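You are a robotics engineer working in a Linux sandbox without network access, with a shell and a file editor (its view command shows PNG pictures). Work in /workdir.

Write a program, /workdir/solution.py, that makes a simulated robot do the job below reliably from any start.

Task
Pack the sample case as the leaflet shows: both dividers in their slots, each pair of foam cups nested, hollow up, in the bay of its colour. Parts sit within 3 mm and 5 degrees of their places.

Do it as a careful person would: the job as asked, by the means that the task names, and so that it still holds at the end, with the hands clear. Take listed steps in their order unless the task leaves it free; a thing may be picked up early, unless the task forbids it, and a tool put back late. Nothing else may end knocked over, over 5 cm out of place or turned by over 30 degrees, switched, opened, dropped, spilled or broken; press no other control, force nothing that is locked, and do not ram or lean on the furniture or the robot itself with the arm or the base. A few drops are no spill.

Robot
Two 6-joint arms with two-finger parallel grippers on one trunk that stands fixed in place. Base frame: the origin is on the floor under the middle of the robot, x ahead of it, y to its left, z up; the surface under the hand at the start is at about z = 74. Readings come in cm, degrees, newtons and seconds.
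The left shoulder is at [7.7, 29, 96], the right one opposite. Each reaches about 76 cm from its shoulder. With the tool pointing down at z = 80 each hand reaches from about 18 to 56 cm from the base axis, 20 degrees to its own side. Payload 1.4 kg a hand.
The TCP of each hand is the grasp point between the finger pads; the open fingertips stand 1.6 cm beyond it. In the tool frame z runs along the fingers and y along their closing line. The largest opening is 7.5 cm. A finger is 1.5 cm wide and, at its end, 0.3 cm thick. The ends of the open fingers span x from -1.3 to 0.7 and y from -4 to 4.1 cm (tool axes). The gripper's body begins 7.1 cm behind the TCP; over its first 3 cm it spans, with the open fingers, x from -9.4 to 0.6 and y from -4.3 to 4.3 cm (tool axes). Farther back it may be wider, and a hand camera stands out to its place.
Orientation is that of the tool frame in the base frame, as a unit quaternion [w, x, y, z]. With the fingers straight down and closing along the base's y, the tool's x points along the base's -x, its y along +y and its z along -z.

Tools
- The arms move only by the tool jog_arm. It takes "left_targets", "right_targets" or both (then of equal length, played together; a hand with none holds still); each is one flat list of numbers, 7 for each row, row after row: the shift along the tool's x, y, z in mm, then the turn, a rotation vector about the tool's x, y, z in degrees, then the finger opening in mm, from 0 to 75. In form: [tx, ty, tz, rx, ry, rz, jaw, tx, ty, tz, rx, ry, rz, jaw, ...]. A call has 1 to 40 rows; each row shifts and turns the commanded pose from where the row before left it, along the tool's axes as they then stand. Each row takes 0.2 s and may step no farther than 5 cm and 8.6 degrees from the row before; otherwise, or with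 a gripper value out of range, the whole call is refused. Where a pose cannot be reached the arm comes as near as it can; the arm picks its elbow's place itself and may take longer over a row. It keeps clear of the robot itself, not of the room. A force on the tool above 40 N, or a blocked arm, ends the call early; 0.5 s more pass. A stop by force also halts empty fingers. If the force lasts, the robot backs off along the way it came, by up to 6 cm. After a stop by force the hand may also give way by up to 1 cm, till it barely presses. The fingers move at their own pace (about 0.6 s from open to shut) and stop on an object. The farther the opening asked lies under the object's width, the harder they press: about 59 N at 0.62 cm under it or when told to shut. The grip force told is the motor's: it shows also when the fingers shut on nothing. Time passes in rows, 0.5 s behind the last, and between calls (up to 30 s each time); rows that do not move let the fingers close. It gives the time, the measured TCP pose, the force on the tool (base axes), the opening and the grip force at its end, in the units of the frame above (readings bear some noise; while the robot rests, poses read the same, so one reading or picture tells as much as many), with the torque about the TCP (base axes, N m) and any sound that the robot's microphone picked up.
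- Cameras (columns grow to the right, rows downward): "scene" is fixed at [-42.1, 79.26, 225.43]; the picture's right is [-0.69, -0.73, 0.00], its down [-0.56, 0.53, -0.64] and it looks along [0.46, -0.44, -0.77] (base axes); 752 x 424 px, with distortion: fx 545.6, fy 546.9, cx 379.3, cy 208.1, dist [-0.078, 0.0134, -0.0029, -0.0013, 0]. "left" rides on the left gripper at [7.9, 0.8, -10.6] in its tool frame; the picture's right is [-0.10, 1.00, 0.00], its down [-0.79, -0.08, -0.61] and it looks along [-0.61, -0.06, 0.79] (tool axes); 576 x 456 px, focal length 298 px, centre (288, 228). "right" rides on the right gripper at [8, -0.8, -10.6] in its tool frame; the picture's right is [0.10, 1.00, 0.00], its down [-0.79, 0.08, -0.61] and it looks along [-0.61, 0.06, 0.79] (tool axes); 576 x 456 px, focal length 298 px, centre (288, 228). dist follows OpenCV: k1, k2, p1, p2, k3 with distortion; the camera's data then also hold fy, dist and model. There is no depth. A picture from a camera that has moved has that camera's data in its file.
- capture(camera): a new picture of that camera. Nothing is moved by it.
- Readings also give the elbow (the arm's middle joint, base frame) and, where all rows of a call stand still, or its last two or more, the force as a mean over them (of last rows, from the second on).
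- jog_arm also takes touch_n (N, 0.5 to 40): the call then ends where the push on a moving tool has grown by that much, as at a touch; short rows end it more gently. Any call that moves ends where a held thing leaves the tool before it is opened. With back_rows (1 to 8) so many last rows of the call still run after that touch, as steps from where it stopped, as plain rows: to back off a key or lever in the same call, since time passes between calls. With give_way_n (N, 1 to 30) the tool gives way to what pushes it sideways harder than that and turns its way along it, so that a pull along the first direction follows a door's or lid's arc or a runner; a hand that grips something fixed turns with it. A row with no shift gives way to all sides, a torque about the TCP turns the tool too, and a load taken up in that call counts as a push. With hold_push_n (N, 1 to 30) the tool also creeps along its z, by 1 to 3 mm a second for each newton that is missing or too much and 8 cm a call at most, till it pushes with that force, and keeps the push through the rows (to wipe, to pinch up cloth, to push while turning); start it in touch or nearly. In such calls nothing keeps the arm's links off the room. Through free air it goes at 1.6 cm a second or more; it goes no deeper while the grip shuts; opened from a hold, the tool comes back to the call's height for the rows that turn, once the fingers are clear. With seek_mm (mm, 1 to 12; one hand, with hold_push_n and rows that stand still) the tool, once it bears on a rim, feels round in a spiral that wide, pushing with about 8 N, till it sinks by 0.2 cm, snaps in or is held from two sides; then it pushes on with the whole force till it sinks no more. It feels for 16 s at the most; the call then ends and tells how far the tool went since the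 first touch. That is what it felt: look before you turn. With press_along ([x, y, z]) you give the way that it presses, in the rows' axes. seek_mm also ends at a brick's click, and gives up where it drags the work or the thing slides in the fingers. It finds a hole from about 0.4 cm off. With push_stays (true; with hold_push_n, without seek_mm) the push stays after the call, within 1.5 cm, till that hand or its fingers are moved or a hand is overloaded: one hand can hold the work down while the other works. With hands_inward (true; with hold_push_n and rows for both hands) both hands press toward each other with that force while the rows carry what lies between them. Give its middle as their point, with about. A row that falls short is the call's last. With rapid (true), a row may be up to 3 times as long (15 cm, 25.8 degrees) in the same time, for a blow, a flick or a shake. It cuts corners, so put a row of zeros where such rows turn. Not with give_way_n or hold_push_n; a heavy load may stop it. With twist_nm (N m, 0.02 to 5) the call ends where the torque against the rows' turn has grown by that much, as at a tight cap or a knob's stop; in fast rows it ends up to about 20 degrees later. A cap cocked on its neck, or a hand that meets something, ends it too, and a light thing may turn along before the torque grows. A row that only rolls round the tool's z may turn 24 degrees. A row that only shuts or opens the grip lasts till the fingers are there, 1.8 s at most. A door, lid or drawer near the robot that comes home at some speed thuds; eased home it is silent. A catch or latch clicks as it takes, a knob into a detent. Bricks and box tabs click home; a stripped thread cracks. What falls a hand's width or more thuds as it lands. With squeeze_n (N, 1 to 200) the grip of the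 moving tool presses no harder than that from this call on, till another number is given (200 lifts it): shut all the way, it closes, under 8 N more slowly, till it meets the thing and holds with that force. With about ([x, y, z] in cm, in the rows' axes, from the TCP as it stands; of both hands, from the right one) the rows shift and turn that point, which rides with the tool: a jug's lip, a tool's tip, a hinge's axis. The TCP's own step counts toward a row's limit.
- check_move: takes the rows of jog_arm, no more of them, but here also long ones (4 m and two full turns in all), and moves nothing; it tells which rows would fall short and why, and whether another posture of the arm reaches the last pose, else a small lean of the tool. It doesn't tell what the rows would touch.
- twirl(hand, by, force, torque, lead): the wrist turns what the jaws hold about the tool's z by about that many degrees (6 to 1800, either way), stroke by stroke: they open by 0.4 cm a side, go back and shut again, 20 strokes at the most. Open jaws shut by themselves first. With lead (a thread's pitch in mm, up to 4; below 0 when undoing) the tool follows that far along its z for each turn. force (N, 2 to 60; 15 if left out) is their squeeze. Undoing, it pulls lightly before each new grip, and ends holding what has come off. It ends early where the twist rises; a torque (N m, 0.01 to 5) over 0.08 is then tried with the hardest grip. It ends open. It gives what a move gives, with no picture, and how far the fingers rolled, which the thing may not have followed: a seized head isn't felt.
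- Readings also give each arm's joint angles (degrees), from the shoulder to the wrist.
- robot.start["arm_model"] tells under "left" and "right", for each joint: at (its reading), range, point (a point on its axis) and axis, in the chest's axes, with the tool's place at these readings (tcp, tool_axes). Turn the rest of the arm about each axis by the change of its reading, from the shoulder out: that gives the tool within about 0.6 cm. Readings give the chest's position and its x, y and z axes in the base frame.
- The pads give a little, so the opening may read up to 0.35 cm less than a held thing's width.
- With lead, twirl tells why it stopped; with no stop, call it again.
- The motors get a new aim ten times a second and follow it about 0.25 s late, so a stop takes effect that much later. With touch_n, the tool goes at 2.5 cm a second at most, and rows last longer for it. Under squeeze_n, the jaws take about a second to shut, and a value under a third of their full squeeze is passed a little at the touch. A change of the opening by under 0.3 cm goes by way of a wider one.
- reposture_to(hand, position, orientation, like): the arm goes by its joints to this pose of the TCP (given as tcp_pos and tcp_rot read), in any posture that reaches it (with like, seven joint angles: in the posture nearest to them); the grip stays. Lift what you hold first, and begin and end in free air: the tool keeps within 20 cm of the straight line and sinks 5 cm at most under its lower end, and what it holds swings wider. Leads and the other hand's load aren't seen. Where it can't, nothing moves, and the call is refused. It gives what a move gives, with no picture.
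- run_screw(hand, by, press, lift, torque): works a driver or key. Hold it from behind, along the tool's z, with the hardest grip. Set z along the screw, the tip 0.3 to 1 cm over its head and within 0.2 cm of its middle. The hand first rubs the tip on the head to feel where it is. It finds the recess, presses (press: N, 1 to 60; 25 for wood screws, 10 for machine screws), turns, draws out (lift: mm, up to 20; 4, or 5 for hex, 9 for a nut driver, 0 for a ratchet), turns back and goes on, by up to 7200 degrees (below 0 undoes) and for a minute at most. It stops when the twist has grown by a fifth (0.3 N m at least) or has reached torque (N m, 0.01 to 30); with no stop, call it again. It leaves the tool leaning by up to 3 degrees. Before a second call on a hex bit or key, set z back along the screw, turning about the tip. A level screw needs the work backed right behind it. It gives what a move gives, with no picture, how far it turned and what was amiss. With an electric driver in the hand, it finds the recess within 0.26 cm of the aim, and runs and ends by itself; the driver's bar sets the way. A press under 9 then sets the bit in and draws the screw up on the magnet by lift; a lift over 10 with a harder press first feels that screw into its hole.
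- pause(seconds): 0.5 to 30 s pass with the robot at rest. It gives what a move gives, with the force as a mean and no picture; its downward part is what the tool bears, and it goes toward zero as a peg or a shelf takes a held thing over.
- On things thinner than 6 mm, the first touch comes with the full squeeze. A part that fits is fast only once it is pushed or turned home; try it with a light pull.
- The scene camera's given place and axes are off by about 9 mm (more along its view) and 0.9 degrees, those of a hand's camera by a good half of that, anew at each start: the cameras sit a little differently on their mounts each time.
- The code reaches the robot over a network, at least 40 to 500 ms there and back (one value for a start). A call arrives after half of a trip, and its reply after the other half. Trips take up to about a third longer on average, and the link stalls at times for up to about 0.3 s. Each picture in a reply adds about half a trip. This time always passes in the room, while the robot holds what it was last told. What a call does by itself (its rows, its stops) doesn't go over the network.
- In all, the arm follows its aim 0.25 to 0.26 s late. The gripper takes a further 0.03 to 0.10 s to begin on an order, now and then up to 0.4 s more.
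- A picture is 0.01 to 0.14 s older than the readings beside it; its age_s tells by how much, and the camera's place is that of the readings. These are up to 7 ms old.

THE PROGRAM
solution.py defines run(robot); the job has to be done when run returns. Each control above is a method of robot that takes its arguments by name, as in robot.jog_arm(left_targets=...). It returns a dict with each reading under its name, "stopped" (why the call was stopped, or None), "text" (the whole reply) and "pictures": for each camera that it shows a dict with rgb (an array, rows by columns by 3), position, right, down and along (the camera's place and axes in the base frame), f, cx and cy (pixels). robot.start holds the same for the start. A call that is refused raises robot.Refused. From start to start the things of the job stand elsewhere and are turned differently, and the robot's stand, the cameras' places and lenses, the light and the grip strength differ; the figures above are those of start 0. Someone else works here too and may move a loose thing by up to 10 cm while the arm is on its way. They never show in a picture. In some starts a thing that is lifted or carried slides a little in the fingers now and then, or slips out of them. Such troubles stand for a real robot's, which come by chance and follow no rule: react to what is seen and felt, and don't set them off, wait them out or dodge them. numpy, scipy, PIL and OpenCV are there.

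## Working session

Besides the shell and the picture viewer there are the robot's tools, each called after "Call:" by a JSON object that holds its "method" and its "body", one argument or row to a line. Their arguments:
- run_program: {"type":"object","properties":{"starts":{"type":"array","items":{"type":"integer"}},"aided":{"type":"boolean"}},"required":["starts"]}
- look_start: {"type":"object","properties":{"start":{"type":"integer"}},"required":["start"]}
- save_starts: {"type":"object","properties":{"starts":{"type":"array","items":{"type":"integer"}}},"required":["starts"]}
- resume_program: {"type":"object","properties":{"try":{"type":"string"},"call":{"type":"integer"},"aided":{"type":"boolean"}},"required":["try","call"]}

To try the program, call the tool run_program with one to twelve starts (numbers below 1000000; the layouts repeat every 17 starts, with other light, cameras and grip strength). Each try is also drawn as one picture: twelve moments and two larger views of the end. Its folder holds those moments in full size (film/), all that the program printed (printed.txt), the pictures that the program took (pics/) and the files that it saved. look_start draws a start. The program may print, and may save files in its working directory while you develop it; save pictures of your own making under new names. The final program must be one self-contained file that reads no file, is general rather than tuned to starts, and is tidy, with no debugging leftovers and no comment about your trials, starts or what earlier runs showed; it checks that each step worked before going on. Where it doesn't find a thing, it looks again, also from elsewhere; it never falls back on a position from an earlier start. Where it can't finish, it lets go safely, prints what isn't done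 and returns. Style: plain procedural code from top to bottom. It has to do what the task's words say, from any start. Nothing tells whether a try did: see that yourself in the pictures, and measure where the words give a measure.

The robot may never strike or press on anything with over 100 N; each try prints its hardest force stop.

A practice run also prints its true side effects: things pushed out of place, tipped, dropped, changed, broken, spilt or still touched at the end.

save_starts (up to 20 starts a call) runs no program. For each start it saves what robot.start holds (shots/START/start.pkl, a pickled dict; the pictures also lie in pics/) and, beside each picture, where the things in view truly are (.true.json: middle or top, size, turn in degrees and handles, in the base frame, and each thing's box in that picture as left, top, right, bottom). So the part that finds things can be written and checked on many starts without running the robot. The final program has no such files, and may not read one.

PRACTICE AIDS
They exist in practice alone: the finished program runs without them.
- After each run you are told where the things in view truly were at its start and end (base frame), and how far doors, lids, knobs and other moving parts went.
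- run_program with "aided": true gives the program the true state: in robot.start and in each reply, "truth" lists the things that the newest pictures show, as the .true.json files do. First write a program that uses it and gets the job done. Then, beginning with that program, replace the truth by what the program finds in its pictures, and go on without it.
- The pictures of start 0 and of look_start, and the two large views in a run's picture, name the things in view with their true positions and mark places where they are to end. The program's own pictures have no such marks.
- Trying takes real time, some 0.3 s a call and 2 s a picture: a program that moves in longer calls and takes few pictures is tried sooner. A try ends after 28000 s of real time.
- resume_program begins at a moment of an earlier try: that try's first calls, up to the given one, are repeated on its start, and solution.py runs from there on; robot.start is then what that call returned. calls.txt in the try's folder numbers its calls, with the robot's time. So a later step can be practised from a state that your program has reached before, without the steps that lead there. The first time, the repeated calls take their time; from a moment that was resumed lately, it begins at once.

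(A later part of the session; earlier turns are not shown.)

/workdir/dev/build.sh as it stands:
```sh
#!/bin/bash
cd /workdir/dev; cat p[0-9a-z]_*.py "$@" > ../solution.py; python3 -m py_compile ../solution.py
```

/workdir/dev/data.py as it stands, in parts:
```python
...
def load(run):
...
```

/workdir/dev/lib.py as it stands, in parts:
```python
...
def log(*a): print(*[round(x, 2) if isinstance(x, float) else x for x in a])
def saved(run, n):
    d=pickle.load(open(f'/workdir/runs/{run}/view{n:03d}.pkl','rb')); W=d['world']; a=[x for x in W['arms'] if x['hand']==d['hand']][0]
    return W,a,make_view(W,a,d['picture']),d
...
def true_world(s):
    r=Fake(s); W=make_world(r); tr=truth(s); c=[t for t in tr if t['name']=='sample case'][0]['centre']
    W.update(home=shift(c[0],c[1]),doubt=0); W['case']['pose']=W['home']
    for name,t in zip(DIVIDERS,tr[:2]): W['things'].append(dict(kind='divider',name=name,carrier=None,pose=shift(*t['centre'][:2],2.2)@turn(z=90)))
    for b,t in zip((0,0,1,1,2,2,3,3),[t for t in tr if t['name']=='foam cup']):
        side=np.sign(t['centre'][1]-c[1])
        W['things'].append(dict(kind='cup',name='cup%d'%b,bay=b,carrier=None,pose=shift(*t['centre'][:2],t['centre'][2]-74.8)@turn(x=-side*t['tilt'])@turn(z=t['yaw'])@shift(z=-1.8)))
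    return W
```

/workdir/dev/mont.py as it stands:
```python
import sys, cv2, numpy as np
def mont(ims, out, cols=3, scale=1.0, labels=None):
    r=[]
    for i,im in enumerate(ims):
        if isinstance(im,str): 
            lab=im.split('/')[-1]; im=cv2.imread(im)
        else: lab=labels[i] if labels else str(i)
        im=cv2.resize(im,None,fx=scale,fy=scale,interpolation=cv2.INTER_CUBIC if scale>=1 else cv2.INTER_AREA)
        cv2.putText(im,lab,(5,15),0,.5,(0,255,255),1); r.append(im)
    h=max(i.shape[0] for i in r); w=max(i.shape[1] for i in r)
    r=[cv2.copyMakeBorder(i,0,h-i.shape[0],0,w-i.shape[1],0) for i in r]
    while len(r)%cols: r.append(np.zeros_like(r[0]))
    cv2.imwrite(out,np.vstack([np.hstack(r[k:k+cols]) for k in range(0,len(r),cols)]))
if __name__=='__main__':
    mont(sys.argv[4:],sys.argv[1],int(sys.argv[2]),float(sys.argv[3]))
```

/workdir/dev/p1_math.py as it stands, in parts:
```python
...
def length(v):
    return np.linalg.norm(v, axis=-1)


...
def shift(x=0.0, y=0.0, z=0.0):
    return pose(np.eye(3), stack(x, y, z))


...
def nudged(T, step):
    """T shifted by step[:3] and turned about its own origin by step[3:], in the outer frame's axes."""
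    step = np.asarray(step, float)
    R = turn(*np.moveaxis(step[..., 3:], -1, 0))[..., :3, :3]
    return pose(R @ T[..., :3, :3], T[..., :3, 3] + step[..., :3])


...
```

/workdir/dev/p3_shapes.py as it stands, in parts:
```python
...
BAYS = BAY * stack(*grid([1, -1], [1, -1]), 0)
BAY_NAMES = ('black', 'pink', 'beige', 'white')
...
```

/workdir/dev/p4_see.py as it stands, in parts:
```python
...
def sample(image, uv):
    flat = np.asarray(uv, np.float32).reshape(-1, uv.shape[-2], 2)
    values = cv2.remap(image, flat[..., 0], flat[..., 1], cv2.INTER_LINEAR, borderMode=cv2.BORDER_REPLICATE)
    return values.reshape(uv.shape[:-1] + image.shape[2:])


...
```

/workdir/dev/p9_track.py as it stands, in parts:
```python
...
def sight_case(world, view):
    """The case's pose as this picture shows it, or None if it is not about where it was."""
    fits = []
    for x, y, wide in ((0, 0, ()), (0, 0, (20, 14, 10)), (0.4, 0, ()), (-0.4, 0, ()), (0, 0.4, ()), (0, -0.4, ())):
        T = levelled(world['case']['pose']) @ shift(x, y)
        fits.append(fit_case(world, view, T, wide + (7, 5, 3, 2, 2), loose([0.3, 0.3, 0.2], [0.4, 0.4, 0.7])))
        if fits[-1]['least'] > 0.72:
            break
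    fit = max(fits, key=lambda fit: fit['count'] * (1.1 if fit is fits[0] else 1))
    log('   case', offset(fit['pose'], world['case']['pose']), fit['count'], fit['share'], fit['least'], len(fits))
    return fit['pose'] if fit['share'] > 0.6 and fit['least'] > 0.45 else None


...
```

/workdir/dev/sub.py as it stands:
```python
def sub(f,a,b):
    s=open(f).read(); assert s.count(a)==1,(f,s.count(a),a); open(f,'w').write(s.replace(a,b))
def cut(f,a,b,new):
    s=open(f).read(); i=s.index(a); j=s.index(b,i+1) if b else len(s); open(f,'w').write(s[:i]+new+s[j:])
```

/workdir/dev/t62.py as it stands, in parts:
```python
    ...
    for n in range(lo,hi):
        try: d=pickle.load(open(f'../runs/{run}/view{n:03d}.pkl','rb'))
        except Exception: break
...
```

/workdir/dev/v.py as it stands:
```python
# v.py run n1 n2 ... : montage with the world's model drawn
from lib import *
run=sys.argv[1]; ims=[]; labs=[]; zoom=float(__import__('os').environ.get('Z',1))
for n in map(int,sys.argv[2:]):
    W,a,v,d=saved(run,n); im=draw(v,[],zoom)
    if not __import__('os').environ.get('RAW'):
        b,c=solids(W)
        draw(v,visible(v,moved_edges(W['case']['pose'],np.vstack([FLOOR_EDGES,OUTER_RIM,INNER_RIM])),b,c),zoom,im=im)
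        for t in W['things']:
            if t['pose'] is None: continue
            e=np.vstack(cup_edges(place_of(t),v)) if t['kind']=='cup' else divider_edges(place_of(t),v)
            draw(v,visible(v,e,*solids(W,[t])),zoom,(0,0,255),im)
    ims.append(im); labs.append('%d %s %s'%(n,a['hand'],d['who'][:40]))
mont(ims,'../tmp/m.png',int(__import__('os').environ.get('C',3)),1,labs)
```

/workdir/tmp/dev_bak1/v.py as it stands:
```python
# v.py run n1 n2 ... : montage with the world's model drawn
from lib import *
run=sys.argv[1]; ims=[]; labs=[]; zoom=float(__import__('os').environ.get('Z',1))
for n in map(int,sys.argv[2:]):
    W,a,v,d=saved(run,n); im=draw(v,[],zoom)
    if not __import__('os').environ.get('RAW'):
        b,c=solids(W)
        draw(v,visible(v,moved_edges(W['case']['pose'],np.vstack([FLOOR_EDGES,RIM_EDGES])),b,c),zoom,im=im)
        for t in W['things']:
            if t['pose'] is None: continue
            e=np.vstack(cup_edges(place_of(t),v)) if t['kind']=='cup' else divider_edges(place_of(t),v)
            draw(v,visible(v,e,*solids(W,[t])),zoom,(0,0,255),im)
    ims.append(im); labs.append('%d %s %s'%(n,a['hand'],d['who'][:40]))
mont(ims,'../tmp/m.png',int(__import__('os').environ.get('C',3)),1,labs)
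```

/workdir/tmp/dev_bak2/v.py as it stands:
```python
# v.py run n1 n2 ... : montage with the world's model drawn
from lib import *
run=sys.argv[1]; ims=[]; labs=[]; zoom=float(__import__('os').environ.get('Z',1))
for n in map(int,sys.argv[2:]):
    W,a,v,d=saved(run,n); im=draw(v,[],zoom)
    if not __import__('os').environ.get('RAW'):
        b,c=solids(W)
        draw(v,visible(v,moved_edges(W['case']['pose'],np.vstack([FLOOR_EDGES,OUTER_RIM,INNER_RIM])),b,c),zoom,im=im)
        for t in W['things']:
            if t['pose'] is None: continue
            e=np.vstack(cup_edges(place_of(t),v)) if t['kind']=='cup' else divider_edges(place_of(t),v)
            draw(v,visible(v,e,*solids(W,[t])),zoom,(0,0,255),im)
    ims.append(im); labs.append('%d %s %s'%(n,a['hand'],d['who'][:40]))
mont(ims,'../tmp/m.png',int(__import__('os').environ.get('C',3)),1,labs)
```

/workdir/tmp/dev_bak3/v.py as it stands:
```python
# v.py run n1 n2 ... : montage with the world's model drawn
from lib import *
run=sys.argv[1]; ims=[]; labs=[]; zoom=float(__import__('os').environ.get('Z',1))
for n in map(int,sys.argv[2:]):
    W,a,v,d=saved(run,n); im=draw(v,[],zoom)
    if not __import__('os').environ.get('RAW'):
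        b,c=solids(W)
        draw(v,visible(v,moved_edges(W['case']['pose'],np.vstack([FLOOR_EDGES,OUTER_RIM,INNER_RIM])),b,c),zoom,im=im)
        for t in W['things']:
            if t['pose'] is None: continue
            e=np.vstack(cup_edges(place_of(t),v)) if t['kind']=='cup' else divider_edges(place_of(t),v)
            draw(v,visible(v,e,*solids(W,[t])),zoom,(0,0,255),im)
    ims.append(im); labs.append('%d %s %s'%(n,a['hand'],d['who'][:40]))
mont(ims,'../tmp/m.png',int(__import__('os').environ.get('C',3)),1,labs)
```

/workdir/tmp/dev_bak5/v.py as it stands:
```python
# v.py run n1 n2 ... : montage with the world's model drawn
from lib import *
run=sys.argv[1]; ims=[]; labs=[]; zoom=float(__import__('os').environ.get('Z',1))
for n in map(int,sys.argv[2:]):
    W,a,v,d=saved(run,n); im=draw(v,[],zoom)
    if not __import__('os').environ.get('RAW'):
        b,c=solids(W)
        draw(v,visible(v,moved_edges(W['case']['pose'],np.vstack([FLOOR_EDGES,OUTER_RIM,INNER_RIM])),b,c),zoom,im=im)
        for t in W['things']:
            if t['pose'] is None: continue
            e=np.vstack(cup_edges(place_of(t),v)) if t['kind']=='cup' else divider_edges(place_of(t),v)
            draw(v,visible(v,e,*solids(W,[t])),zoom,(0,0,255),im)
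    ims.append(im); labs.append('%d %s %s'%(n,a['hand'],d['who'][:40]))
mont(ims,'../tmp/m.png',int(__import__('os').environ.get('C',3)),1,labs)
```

```bash
cd /workdir/runs && sed -n 283,368p 022_start52/log.txt | grep -v "fallen\|noticed" | cut -c1-170; sed -n 60,135p 022_start53/log.txt | grep "  at \|held" | cut -c1-150;  sed -n 54,128p 022_start51/log.txt | grep "  at \|held" | cut -c1-150
```

```text
move white cup right 0.99 2.0
[view 86] right sight_resting<grasp<pick_up
   resting white [ 0.09 -0.02  0.13  0.2  -0.26 -0.23] 102 0.8 True
[view 87] right sight_resting<grasp<pick_up
   resting white [ 0.05 -0.03 -0.01  0.03  0.02 -0.07] 106 0.83 True
   at grip [-0.1  -0.03  0.   -0.19  0.17  0.2 ] 0.17
[view 88] right pick_up<take<next_step
   held white [ 0.03 -0.03 -0.03 -0.31 -0.43 -0.93] 100 0.88 True 1 width 0.17
   deliver [0.69  inf]
[view 89] right sight_work<set_down<deliver
   case [-0.14 -0.13 -0.05  0.35  0.01  0.2 ] 216 0.83 0.8 1
   held white [ 0.09 -0.05 -0.07  0.02  0.13  0.06] 107 0.94 True 1 width 0.17
[view 90] right sight_work<steer<set_down
   case [ 0.    0.   -0.01 -0.07 -0.08 -0.01] 242 0.81 0.75 1
   held white [ 0.03 -0.02 -0.02 -0.08 -0.01  0.04] 105 0.91 True 1 width 0.17
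   at 5.0 miss 0.18 [-0.17  0.02  0.08 -0.16  0.4  -0.09] tool [-0.15  0.07  0.07 -0.28  0.26 -0.08]
[view 91] right sight_work<steer<lower_cup
   case [ 0.03  0.01  0.02  0.13 -0.18 -0.19] 217 0.77 0.63 6
   held white [-0.    0.02  0.02 -0.04 -0.08  0.13] 90 0.89 True 1 width 0.17
   at 0.7 miss 0.04 [-0.01  0.02  0.   -0.12  0.34  0.14] tool [ 0.03  0.01 -0.01 -0.06  0.12  0.09]
[view 92] right sight_work<steer<lower_cup
   case [ 0.06 -0.07  0.06 -0.12  0.06 -0.01] 166 0.65 0.41 6
TROUBLE the case is not where it was
[view 93] left look_at<find_case<review
   case [ 0.18  0.06  0.01 -0.45  0.09  0.16] 415 0.93 0.79 1
INSPECT yellow divider 0 True [-0.05 -0.05] [0. 0. 0. 0. 0. 0.]
   measured black cup [(np.int64(113), np.float64(0.81))]
INSPECT black cup 0 True [0.05] [ 0.05  0.01 -0.02  0.02 -2.06 -0.15]
   measured pink cup [(np.int64(140), np.float64(0.9))]
INSPECT pink cup 0 True [0.09] [-0.08 -0.02 -0.08 -0.01 -0.11  0.95]
   measured beige cup [(np.int64(124), np.float64(0.99))]
INSPECT beige cup 0 True [0.06] [ 0.03 -0.04 -0.03  0.28 -0.06 -0.86]
   deliver [0.87  inf]
[view 94] right sight_work<set_down<deliver
   case [-0.25 -0.   -0.03  0.35  0.17  0.1 ] 226 0.83 0.74 1
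   held white [-0.05 -0.   -0.04 -0.16  0.05 -0.14] 109 0.95 True 1 width 0.17
[view 95] right sight_work<steer<set_down
   case [ 0.02 -0.   -0.03 -0.08 -0.14  0.02] 237 0.79 0.72 1
   held white [ 0.04 -0.03  0.03 -0.01  0.02  0.04] 107 0.94 True 1 width 0.17
   at 5.03 miss 0.12 [ 0.11  0.01  0.04  0.09  0.16 -0.02] tool [ 0.14  0.03  0.04  0.03 -0.03  0.02]
[view 96] right sight_work<steer<lower_cup
   case [ 0.02  0.05  0.04  0.15 -0.11 -0.08] 203 0.73 0.57 6
   held white [ 0.04  0.    0.08 -0.13  0.01  0.11] 95 0.95 True 1 width 0.17
   at 0.7 miss 0.15 [-0.13  0.03 -0.1   0.05  0.28  0.08] tool [-0.07  0.05 -0.03  0.12  0.02  0.05]
[view 97] right sight_work<steer<lower_cup
   case [-0.03  0.01  0.05  0.01  0.01 -0.  ] 192 0.73 0.56 6
   held white [-0.06  0.04 -0.08  0.11 -0.13 -0.11] 88 0.96 True 1 width 0.17
   at 0 miss 0.12 [ 0.1   0.06 -0.   -0.06 -0.63  0.11] tool [ 0.    0.06 -0.01 -0.06 -0.41  0.1 ]
[view 98] right sight_work<steer<lower_cup
   case [ 0.05 -0.17 -0.01 -0.07  0.11 -0.2 ] 174 0.67 0.45 6
TROUBLE the case is not where it was
[view 99] left look_at<find_case<review
   case [ 0.21 -0.08 -0.06 -0.43  0.1  -0.1 ] 398 0.92 0.76 1
INSPECT yellow divider 0 True [-0.05 -0.05] [0. 0. 0. 0. 0. 0.]
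   measured black cup [(np.int64(113), np.float64(0.8)), (np.int64(108), np.float64(0.76))]
INSPECT black cup 0 True [0.05] [ 0.05  0.01 -0.03  0.09 -2.24 -0.01]
   measured pink cup [(np.int64(140), np.float64(0.91))]
INSPECT pink cup 0 True [0.1] [-0.09 -0.02 -0.07 -0.07 -0.08  0.96]
   measured beige cup [(np.int64(121), np.float64(1.0))]
INSPECT beige cup 0 True [0.06] [ 0.02 -0.04 -0.03  0.41 -0.08 -0.84]
   deliver [0.83  inf]
[view 100] right sight_work<set_down<deliver
   case [-0.21  0.03 -0.    0.35  0.08  0.15] 227 0.83 0.74 1
   held white [ 0.01 -0.03 -0.05  0.06  0.19 -0.01] 108 0.94 True 1 width 0.17
[view 101] right sight_work<steer<set_down
   case [ 0.   -0.01 -0.03 -0.05 -0.04  0.  ] 237 0.8 0.76 1
   held white [ 0.03  0.01  0.02  0.08 -0.02 -0.09] 104 0.9 True 1 width 0.17
   at 5.06 miss 0.1 [-0.05 -0.02  0.12 -0.04  0.28  0.15] tool [ 0.01 -0.01  0.09 -0.05  0.34  0.11]
[view 102] right sight_work<steer<lower_cup
   case [ 0.02  0.03  0.06  0.14 -0.08 -0.15] 218 0.78 0.65 6
   held white [-0.03 -0.01  0.03 -0.08 -0.18  0.03] 95 0.95 True 1 width 0.17
   at 0.7 miss 0.09 [ 0.    0.01 -0.13  0.04 -0.21  0.28] tool [-0.03  0.03 -0.06  0.01 -0.23  0.22]
[view 103] right sight_work<steer<lower_cup
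   case [ 0.04 -0.1   0.02 -0.05 -0.04 -0.05] 173 0.67 0.45 6
   held white [ 0.02  0.01 -0.01 -0.1   0.   -0.02] 93 0.97 True 1 width 0.17
   at 0 miss 0.12 [-0.09  0.08  0.03  0.1   0.46  0.06] tool [ 0.   -0.01  0.01 -0.02  0.37 -0.04]
[view 104] right sight_work<steer<lower_cup
   case [ 0.04  0.04  0.03  0.01 -0.1   0.  ] 191 0.74 0.56 6
   held white [-0.03  0.    0.04  0.1   0.01  0.08] 85 0.98 True 1 width 0.17
   at 0 miss 0.09 [ 0.01  0.04 -0.09 -0.06 -0.23 -0.14] tool [-0.    0.04 -0.02  0.03 -0.3  -0.05]
   release [-0.02  0.04 -0.07 -0.06 -0.23 -0.14] lift 0.18 gap 0.23 az [ 0.7  -0.72]
[view 105] right release<set_down<deliver
   case [-0.01 -0.08  0.02  0.03  0.14 -0.1 ] 233 0.77 0.65 6
   measured white cup [(np.int64(94), np.float64(0.93))]
INSPECT white cup 0 True [0.09] [ 0.09 -0.   -0.05 -0.09  0.02  0.09]
move black cup right 0.0 2.0
   at grip [-0.09  0.   -0.03 -0.11 -0.17  0.22] 0.27
   held blue [-0.12  0.06  0.   -0.01  0.    0.31] 53 0.88 True 1 width 0.27
   held blue [ 0.04 -0.04 -0.   -0.03  0.03  0.34] 54 0.9 True 1 width 0.27
   held blue [-0.02  0.06 -0.17 -0.23 -0.2  -0.13] 143 0.86 True 1 width 0.27
   held blue [ 0.03  0.01  0.03  0.03  0.03 -0.03] 154 0.87 True 1 width 0.27
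   at 4.85 miss 0.15 [ 0.01  0.07 -0.14  0.19  0.2   0.33] tool [ 0.02  0.01 -0.07  0.12  0.09  0.24]
   held blue [-0.03 -0.02  0.02 -0.01 -0.02 -0.02] 151 0.85 True 1 width 0.27
   at 4.85 miss 0.12 [ 0.06  0.04  0.04  0.08 -0.21  0.24] tool [ 0.02 -0.    0.03  0.11 -0.2   0.09]
   held blue [ 0.   -0.    0.01 -0.1   0.1  -0.08] 154 0.87 True 1 width 0.27
   at 4.85 miss 0.11 [ 0.03  0.05 -0.    0.11 -0.22  0.25] tool [ 0.01  0.03  0.01 -0.   -0.13  0.16]
   held blue [ 0.    0.02 -0.05 -0.15 -0.05  0.09] 157 0.88 True 1 width 0.27
   at 4.85 miss 0.11 [ 0.01 -0.08 -0.02 -0.1  -0.25 -0.18] tool [ 0.02 -0.02 -0.07 -0.05 -0.05  0.09]
   held blue [ 0.01 -0.03  0.02  0.33  0.05 -0.07] 157 0.88 True 1 width 0.27
   at 4.85 miss 0.11 [-0.07 -0.04  0.02  0.15  0.48  0.05] tool [-0.04 -0.03 -0.    0.14  0.15 -0.02]
   held blue [ 0.01  0.01 -0.01 -0.3  -0.06  0.05] 162 0.91 True 1 width 0.27
   at 4.85 miss 0.09 [-0.05 -0.01 -0.07 -0.21 -0.53 -0.13] tool [-0.    0.    0.01 -0.17 -0.32 -0.11]
   held blue [-0.06 -0.   -0.    0.5   0.03 -0.01] 146 0.88 True 1 width 0.27
   at 3.8 miss 0.1 [ 0.05 -0.05  0.01 -0.01  0.5  -0.07] tool [ 0.04  0.04 -0.08 -0.05  0.12  0.03]
   held blue [-0.03  0.01 -0.03  0.53  0.24 -0.07] 120 0.88 True 1 width 0.27
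   at 1.8 miss 0.07 [-0.01  0.01  0.1  -0.07  0.5   0.06] tool [ 0.01  0.05  0.06 -0.25 -0.06  0.02]
   held blue [ 0.07 -0.    0.03 -0.29 -0.1   0.03] 93 0.88 True 1 width 0.25
   at 0 miss 0.16 [ 0.05  0.15 -0.02  0.1  -0.1   0.04] tool [-0.02 -0.06 -0.    0.26  0.17 -0.18]
   at grip [-0.04  0.09 -0.05 -0.02 -0.07 -0.25] 0.27
   held blue [ 0.03 -0.03  0.   -0.   -0.01 -0.55] 21 0.95 True 1 width 0.27
   held blue [ 0.03  0.01  0.    0.   -0.01 -0.28] 22 1.0 True 1 width 0.27
   held blue [-0.03 -0.07 -0.28  0.39 -0.04  0.11] 120 0.92 True 1 width 0.27
   held blue [-0.01  0.03  0.02 -0.34 -0.1   0.  ] 137 0.99 True 1 width 0.27
   at 4.85 miss 0.1 [-0.03  0.04  0.03  0.29  0.31  0.17] tool [ 0.06 -0.03  0.03  0.15 -0.07  0.04]
   held blue [-0.02  0.02 -0.01 -0.04  0.05  0.07] 132 0.95 True 1 width 0.27
   at 4.85 miss 0.13 [-0.02 -0.09 -0.1   0.07  0.09 -0.12] tool [-0.04 -0.04 -0.08  0.12  0.01 -0.01]
   held blue [ 0.03 -0.01  0.01  0.22 -0.04 -0.05] 134 0.96 True 1 width 0.27
   at 4.85 miss 0.16 [ 0.1  -0.07  0.08  0.02 -0.16 -0.12] tool [ 0.02  0.02  0.04 -0.09  0.08  0.05]
   held blue [-0.03  0.04 -0.   -0.05 -0.03  0.01] 134 0.96 True 1 width 0.27
   at 4.85 miss 0.11 [ 0.03 -0.09 -0.   -0.08 -0.03 -0.11] tool [ 0.02 -0.05  0.01 -0.06 -0.08 -0.03]
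   held blue [ 0.   -0.03  0.   -0.07  0.1  -0.03] 133 0.96 True 1 width 0.27
   at 4.85 miss 0.11 [-0.01  0.09  0.08  0.07 -0.12  0.17] tool [-0.03  0.05  0.05  0.16 -0.14  0.12]
   held blue [ 0.03  0.01 -0.01 -0.05 -0.    0.07] 136 0.98 True 1 width 0.27
   at 4.85 miss 0.14 [-0.1   0.04 -0.03 -0.    0.04  0.18] tool [-0.03  0.02 -0.01 -0.   -0.03  0.18]
   held blue [ 0.01  0.01 -0.01 -0.13  0.06 -0.16] 120 0.9 True 1 width 0.27
   at 3.8 miss 0.1 [-0.07  0.06 -0.02  0.02  0.08  0.04] tool [ 0.02 -0.08 -0.04  0.08 -0.01 -0.31]
   held blue [ 0.04  0.02  0.11 -0.34 -0.03  0.1 ] 103 0.88 True 1 width 0.27
   at 1.8 miss 0.09 [-0.01  0.08 -0.02 -0.08  0.44  0.01] tool [ 0.02  0.09  0.09 -0.14  0.08  0.04]
   held blue [-0.03  0.01 -0.1   0.18 -0.28 -0.25] 99 0.97 True 1 width 0.27
   at 0 miss 0.08 [-0.02  0.   -0.    0.24 -0.21  0.25] tool [-0.01  0.02 -0.09 -0.1  -0.05  0.06]
```

```bash
cd /workdir/dev && cat > t86.py <<'E'
from lib import *
import os
run=sys.argv[1]; bay=BAY_NAMES.index(sys.argv[2]); a0,a1=int(sys.argv[3]),int(sys.argv[4])
def show(tag,tr,c):
    cs=[t for t in tr if t['name']=='sample case']
    if cs: c[:]=cs[0]['centre']
    out=[(np.round(np.array(t['centre'][:2])-c[:2]-BAYS[bay,:2],1).tolist(),t['centre'][2],t['yaw'],t['tilt']) for t in tr if t['name']=='foam cup' and length(np.array(t['centre'][:2])-c[:2]-BAYS[bay,:2])<3.5]
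    print(tag,out,c[:2])
c=np.zeros(3)
for n in range(a0,a1+1):
    f=f'../runs/{run}/spy{n:03d}.pkl'
    if os.path.exists(f): show('  spy',pickle.load(open(f,'rb')),c)
    d=pickle.load(open(f'../runs/{run}/view{n:03d}.pkl','rb')); show('%d %s %s'%(n,d['hand'],d['who'][:30]),d['truth'],c)
E
for x in "022_start20 353 445" "022_start24 394 470" "022_start40 338 415"; do set -- $x; sed -n "$2,$3p" ../runs/$1/log.txt | grep "^\[view" | sed -n '1p;$p'; done; python3 t86.py 022_start20 pink 111 133 | sed 's/np.float64//g'
```

```text
[view 109] left sight_resting<grasp<pick_up
[view 133] right sight_resting<grasp<reseat
[view 120] right sight_resting<grasp<pick_up
[view 140] left sight_resting<grasp<reseat
[view 104] right sight_resting<grasp<pick_up
[view 125] left sight_resting<grasp<reseat
111 left pick_up<take<next_step [([-0.1, 0.1], 77.0, 90.0, 0)] [51.  10.5]
112 left sight_work<set_down<deliver [([-0.1, 0.1], 77.0, 90.0, 0), ([0.4, 0.4], 83.7, 91.0, 0)] [51.  10.5]
113 left sight_work<steer<set_down [([-0.1, 0.1], 77.0, 90.0, 0), ([0.1, 0.1], 82.5, 90.0, 0)] [51.  10.5]
114 left sight_work<steer<lower_cup [([-0.1, 0.1], 77.0, 90.0, 0), ([-0.1, -0.0], 78.7, 90.0, 1)] [51.  10.5]
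115 left sight_work<steer<lower_cup [([-0.1, 0.1], 77.0, 90.0, 0), ([-0.1, -0.0], 78.0, 90.0, 0)] [51.  10.5]
116 left sight_work<steer<lower_cup [([-0.1, 0.1], 77.0, 90.0, 0), ([0.0, 0.1], 78.1, 90.0, 0)] [51.  10.5]
117 left sight_work<steer<lower_cup [([-0.1, 0.1], 77.0, 90.0, 0), ([-0.1, -0.0], 78.0, 90.0, 0)] [51.  10.5]
118 left sight_work<steer<lower_cup [([-0.1, 0.1], 77.0, 90.0, 0), ([-0.1, 0.1], 78.0, 90.0, 0)] [51.  10.5]
119 left sight_work<steer<lower_cup [([-0.1, 0.1], 77.0, 90.0, 0), ([-0.1, -0.1], 78.1, 90.0, 0)] [51.  10.5]
  spy [([-0.1, 0.1], 77.0, 91.0, 0), ([-0.2, -0.7], 77.9, 97.0, 12)] [51.  10.5]
120 left release<set_down<deliver [([-0.1, 0.1], 77.0, 91.0, 0), ([-0.2, -0.7], 77.9, 97.0, 12)] [51.  10.5]
121 left look_at<inspect_closely<next_s [([-0.1, 0.1], 77.0, 91.0, 0), ([-0.2, -0.7], 77.9, 97.0, 12)] [51.  10.5]
122 right sight_resting<grasp<pick_up [([-0.1, 0.1], 77.0, 91.0, 0), ([-0.2, -0.7], 77.9, 97.0, 12)] [51.  10.5]
123 right sight_resting<grasp<pick_up [([-0.1, 0.1], 77.0, 91.0, 0), ([-0.2, -0.7], 77.9, 97.0, 12)] [51.  10.5]
124 right pick_up<take<put_right [([-0.1, 0.1], 77.0, 86.0, 0), ([0.0, -0.9], 83.1, 91.0, 8)] [51.  10.5]
125 left look_at<inspect_closely<next_s [([-0.1, 0.1], 77.0, 86.0, 0)] [51.  10.5]
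126 right sight_work<set_down<deliver [([-0.1, 0.1], 77.0, 86.0, 0)] [51.  10.5]
127 right sight_work<steer<set_down [([-0.1, 0.1], 77.0, 86.0, 0)] [51.  10.5]
128 right sight_work<steer<lower_cup [([-0.1, 0.1], 77.0, 86.0, 0)] [51.  10.5]
129 right sight_work<steer<lower_cup [([-0.1, 0.1], 77.0, 86.0, 0)] [51.  10.5]
  spy [([-0.1, 0.1], 77.0, 86.0, 0)] [51.  10.5]
130 left sight_resting<grasp<reseat [([-0.1, 0.1], 77.0, 86.0, 0)] [51.  10.5]
131 left sight_resting<grasp<reseat [([-0.1, 0.1], 77.0, 86.0, 0)] [51.  10.5]
132 left look_at<find_case<review [([0.1, -0.1], 77.0, 88.0, 0)] [50.9 10.5]
133 right sight_resting<grasp<reseat [([0.1, -0.1], 77.0, 88.0, 0)] [50.9 10.5]
```

```bash
cd /workdir/dev && Z=1.6 C=2 python3 v.py 022_start52 90 92
```

```text
(no output)
```

View /workdir/tmp/m.png

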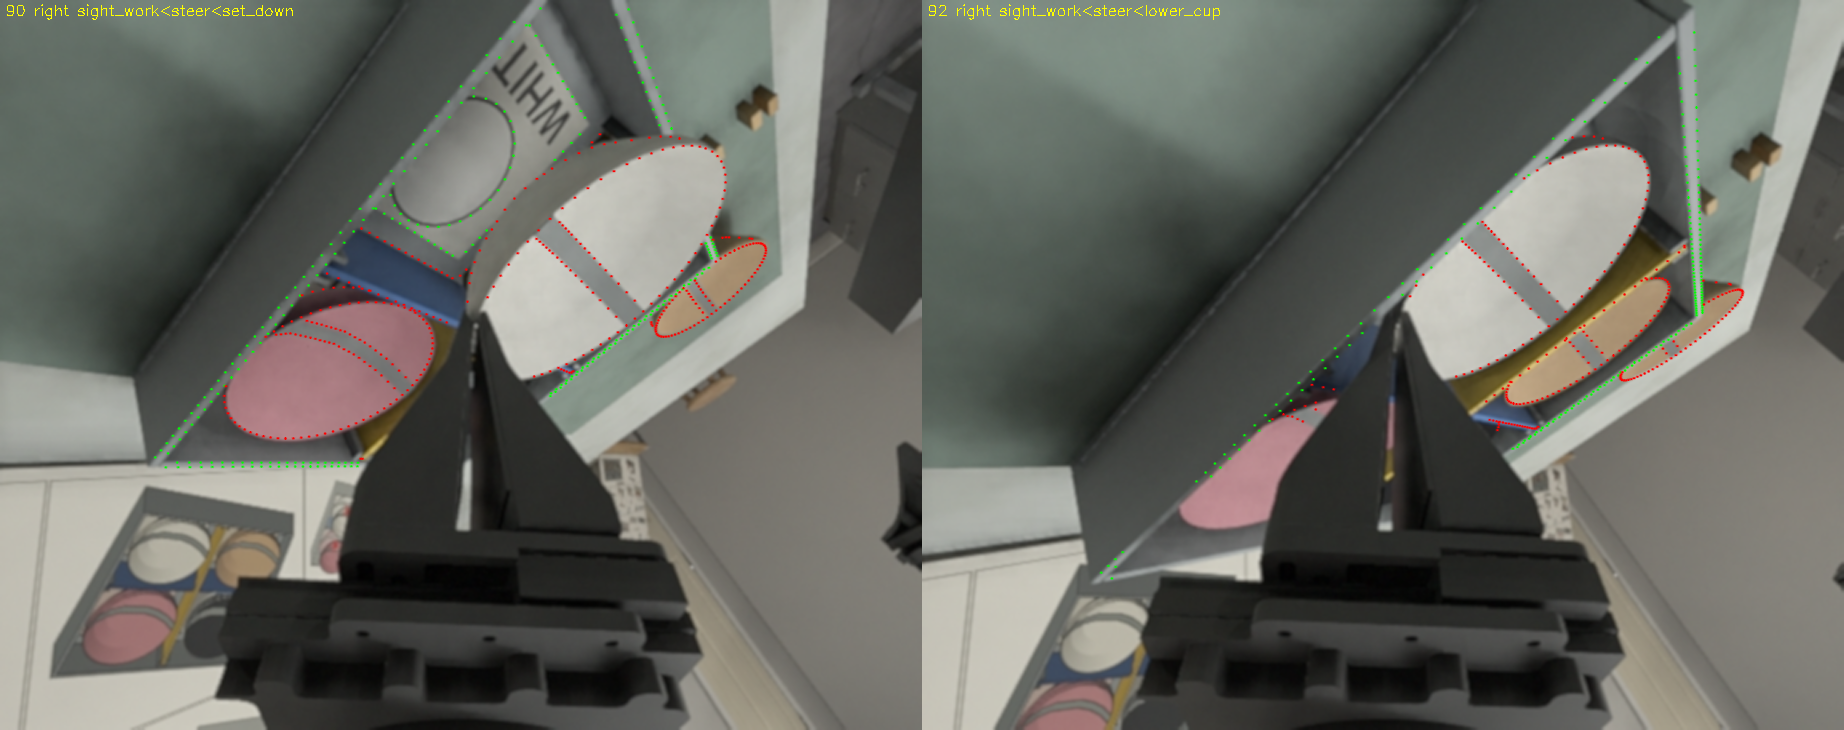

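```bash
cd /workdir/dev && cat ../runs/02[012]_*/log.txt | grep "^   case" | awk '{print $(NF-1)}' | sort -n | awk '{a[NR]=$1} END {print NR; for(i=1;i<=40;i++) printf "%s ",a[i]; print ""}'; cat > t87.py <<'E'
from lib import *
import lib,glob,os,random
rec=[]
def lg(*a):
    if a[0].strip()=='case': rec.append(a)
lib.log=lg
random.seed(1); L=[]
for f in sorted(glob.glob('../runs/022_*')):
    run=os.path.basename(f)
    L+=[(run,int(l.split()[1][:-1])) for l in open(f+'/log.txt') if l.startswith('[view') and ('lower_cup' in l or 'release' in l)]
out=[]
for run,n in random.sample(L,90):
    W,a,v,d=saved(run,n); T=W['case']['pose']
    for k in range(3):
        dist=random.choice([.8,1.2,2,4,7]); ang=random.choice([0,90,180,270,random.uniform(0,360)])
        W['case']['pose']=T@shift(dist*np.cos(np.radians(ang)),dist*np.sin(np.radians(ang)))
        rec.clear(); sight_case(W,v); _,off,cnt,share,least,_=rec[-1]
        err=length((nudged(W['case']['pose'],off)-T)[:2,3])
        if err>.3: out.append((least,share,cnt,err,dist,ang))
out.sort(reverse=True); print(len(out)); print(np.array(out[:25]))
E
python3 t87.py
```

```text
3236
0.36 0.41 0.42 0.43 0.44 0.44 0.44 0.45 0.45 0.45 0.46 0.47 0.47 0.48 0.48 0.48 0.48 0.48 0.49 0.49 0.49 0.49 0.49 0.5 0.5 0.5 0.5 0.5 0.5 0.5 0.5 0.5 0.51 0.51 0.51 0.51 0.51 0.51 0.52 0.52 
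190
[[  0.63   0.75 157.     0.4    2.   228.79]
 [  0.62   0.     0.     4.     4.   270.  ]
 [  0.62   0.     0.     4.     4.   270.  ]
 [  0.62   0.     0.     4.     4.   180.  ]
 [  0.62   0.68 160.     0.89   0.8    0.  ]
 [  0.6    0.72 189.     0.33   0.8    0.  ]
 [  0.59   0.64 134.     0.58   1.2  180.  ]
 [  0.53   0.68 169.     0.35   1.2   16.19]
 [  0.52   0.63 170.     0.61   1.2   90.  ]
 [  0.5    0.69 155.     0.35   1.2   90.  ]
 [  0.47   0.56 153.     0.34   2.     0.  ]
 [  0.47   0.5  103.     1.24   2.     0.  ]
 [  0.45   0.68 134.     1.55   1.2    0.  ]
 [  0.43   0.54  84.     0.91   2.     0.  ]
 [  0.41   0.57 152.     0.88   1.2    0.  ]
 [  0.4    0.53 155.     3.53   4.   180.  ]
 [  0.38   0.46 107.     1.57   2.     0.  ]
 [  0.37   0.61 125.     0.77   1.2    0.  ]
 [  0.37   0.36  88.     1.39   2.    24.68]
 [  0.36   0.5  150.     3.63   4.   180.  ]
 [  0.35   0.56 171.     0.52   1.2   90.  ]
 [  0.35   0.6  131.     1.78   2.   270.  ]
 [  0.34   0.37  77.     1.82   2.   319.98]
 [  0.34   0.57 136.     4.59   4.   270.  ]
 [  0.34   0.45  82.     6.62   7.     0.  ]]
```

```bash
cd /workdir/runs && for f in 01[789]_*/log.txt 02*/log.txt; do grep -B6 "TROUBLE.*not in the fingers" $f | grep "^\[view\|TROUBLE" | tail -n 8 | grep -B1 TROUBLE | tr '\n' ' ' | sed "s|^|$f |; s/\$/\n/"; done; ls -d 01[789]_* 02* | wc -l
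```

```text
018_start13/log.txt [view 212] left pick_up<take<next_step TROUBLE the black cup is not in the fingers 
019_start13/log.txt [view 78] right sight_work<steer<lower_cup TROUBLE the pink cup is not in the fingers 
019_start18/log.txt [view 105] right sight_work<steer<lower_cup TROUBLE the black cup is not in the fingers 
020_start27/log.txt [view 183] right sight_work<set_down<deliver TROUBLE the pink cup is not in the fingers 
021_start43/log.txt [view 122] right sight_work<steer<lower_cup TROUBLE the pink cup is not in the fingers 
021_start46/log.txt [view 99] left sight_work<set_down<deliver TROUBLE the black cup is not in the fingers 
022_start20/log.txt [view 41] left pick_up<take<next_step TROUBLE the yellow divider is not in the fingers 
60
```

```bash
cd /workdir/dev && cat > /tmp/ed.py <<'E'
from sub import *
sub('p9_track.py',"fit['least'] > 0.45 else None","fit['least'] > 0.35 else None")
E
PYTHONPATH=. python3 /tmp/ed.py; ./build.sh dbg.py; cat > sumr.sh <<'E'
#!/bin/bash
cd /workdir/runs; for r in $1*; do echo "== $r"; grep -n "^move\|TROUBLE\|INSPECT.*False\|unseen" $r/log.txt | cut -c1-80 | awk -F: '{printf "%s:%s | ", $1,$2} END {print ""}' | sed 's/move //g; s/ cup//g; s/ divider//g; s/ 2.0 |/ |/g; s/left/L/g; s/right/R/g'; done
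E
chmod +x sumr.sh
```

```text
(no output)
```

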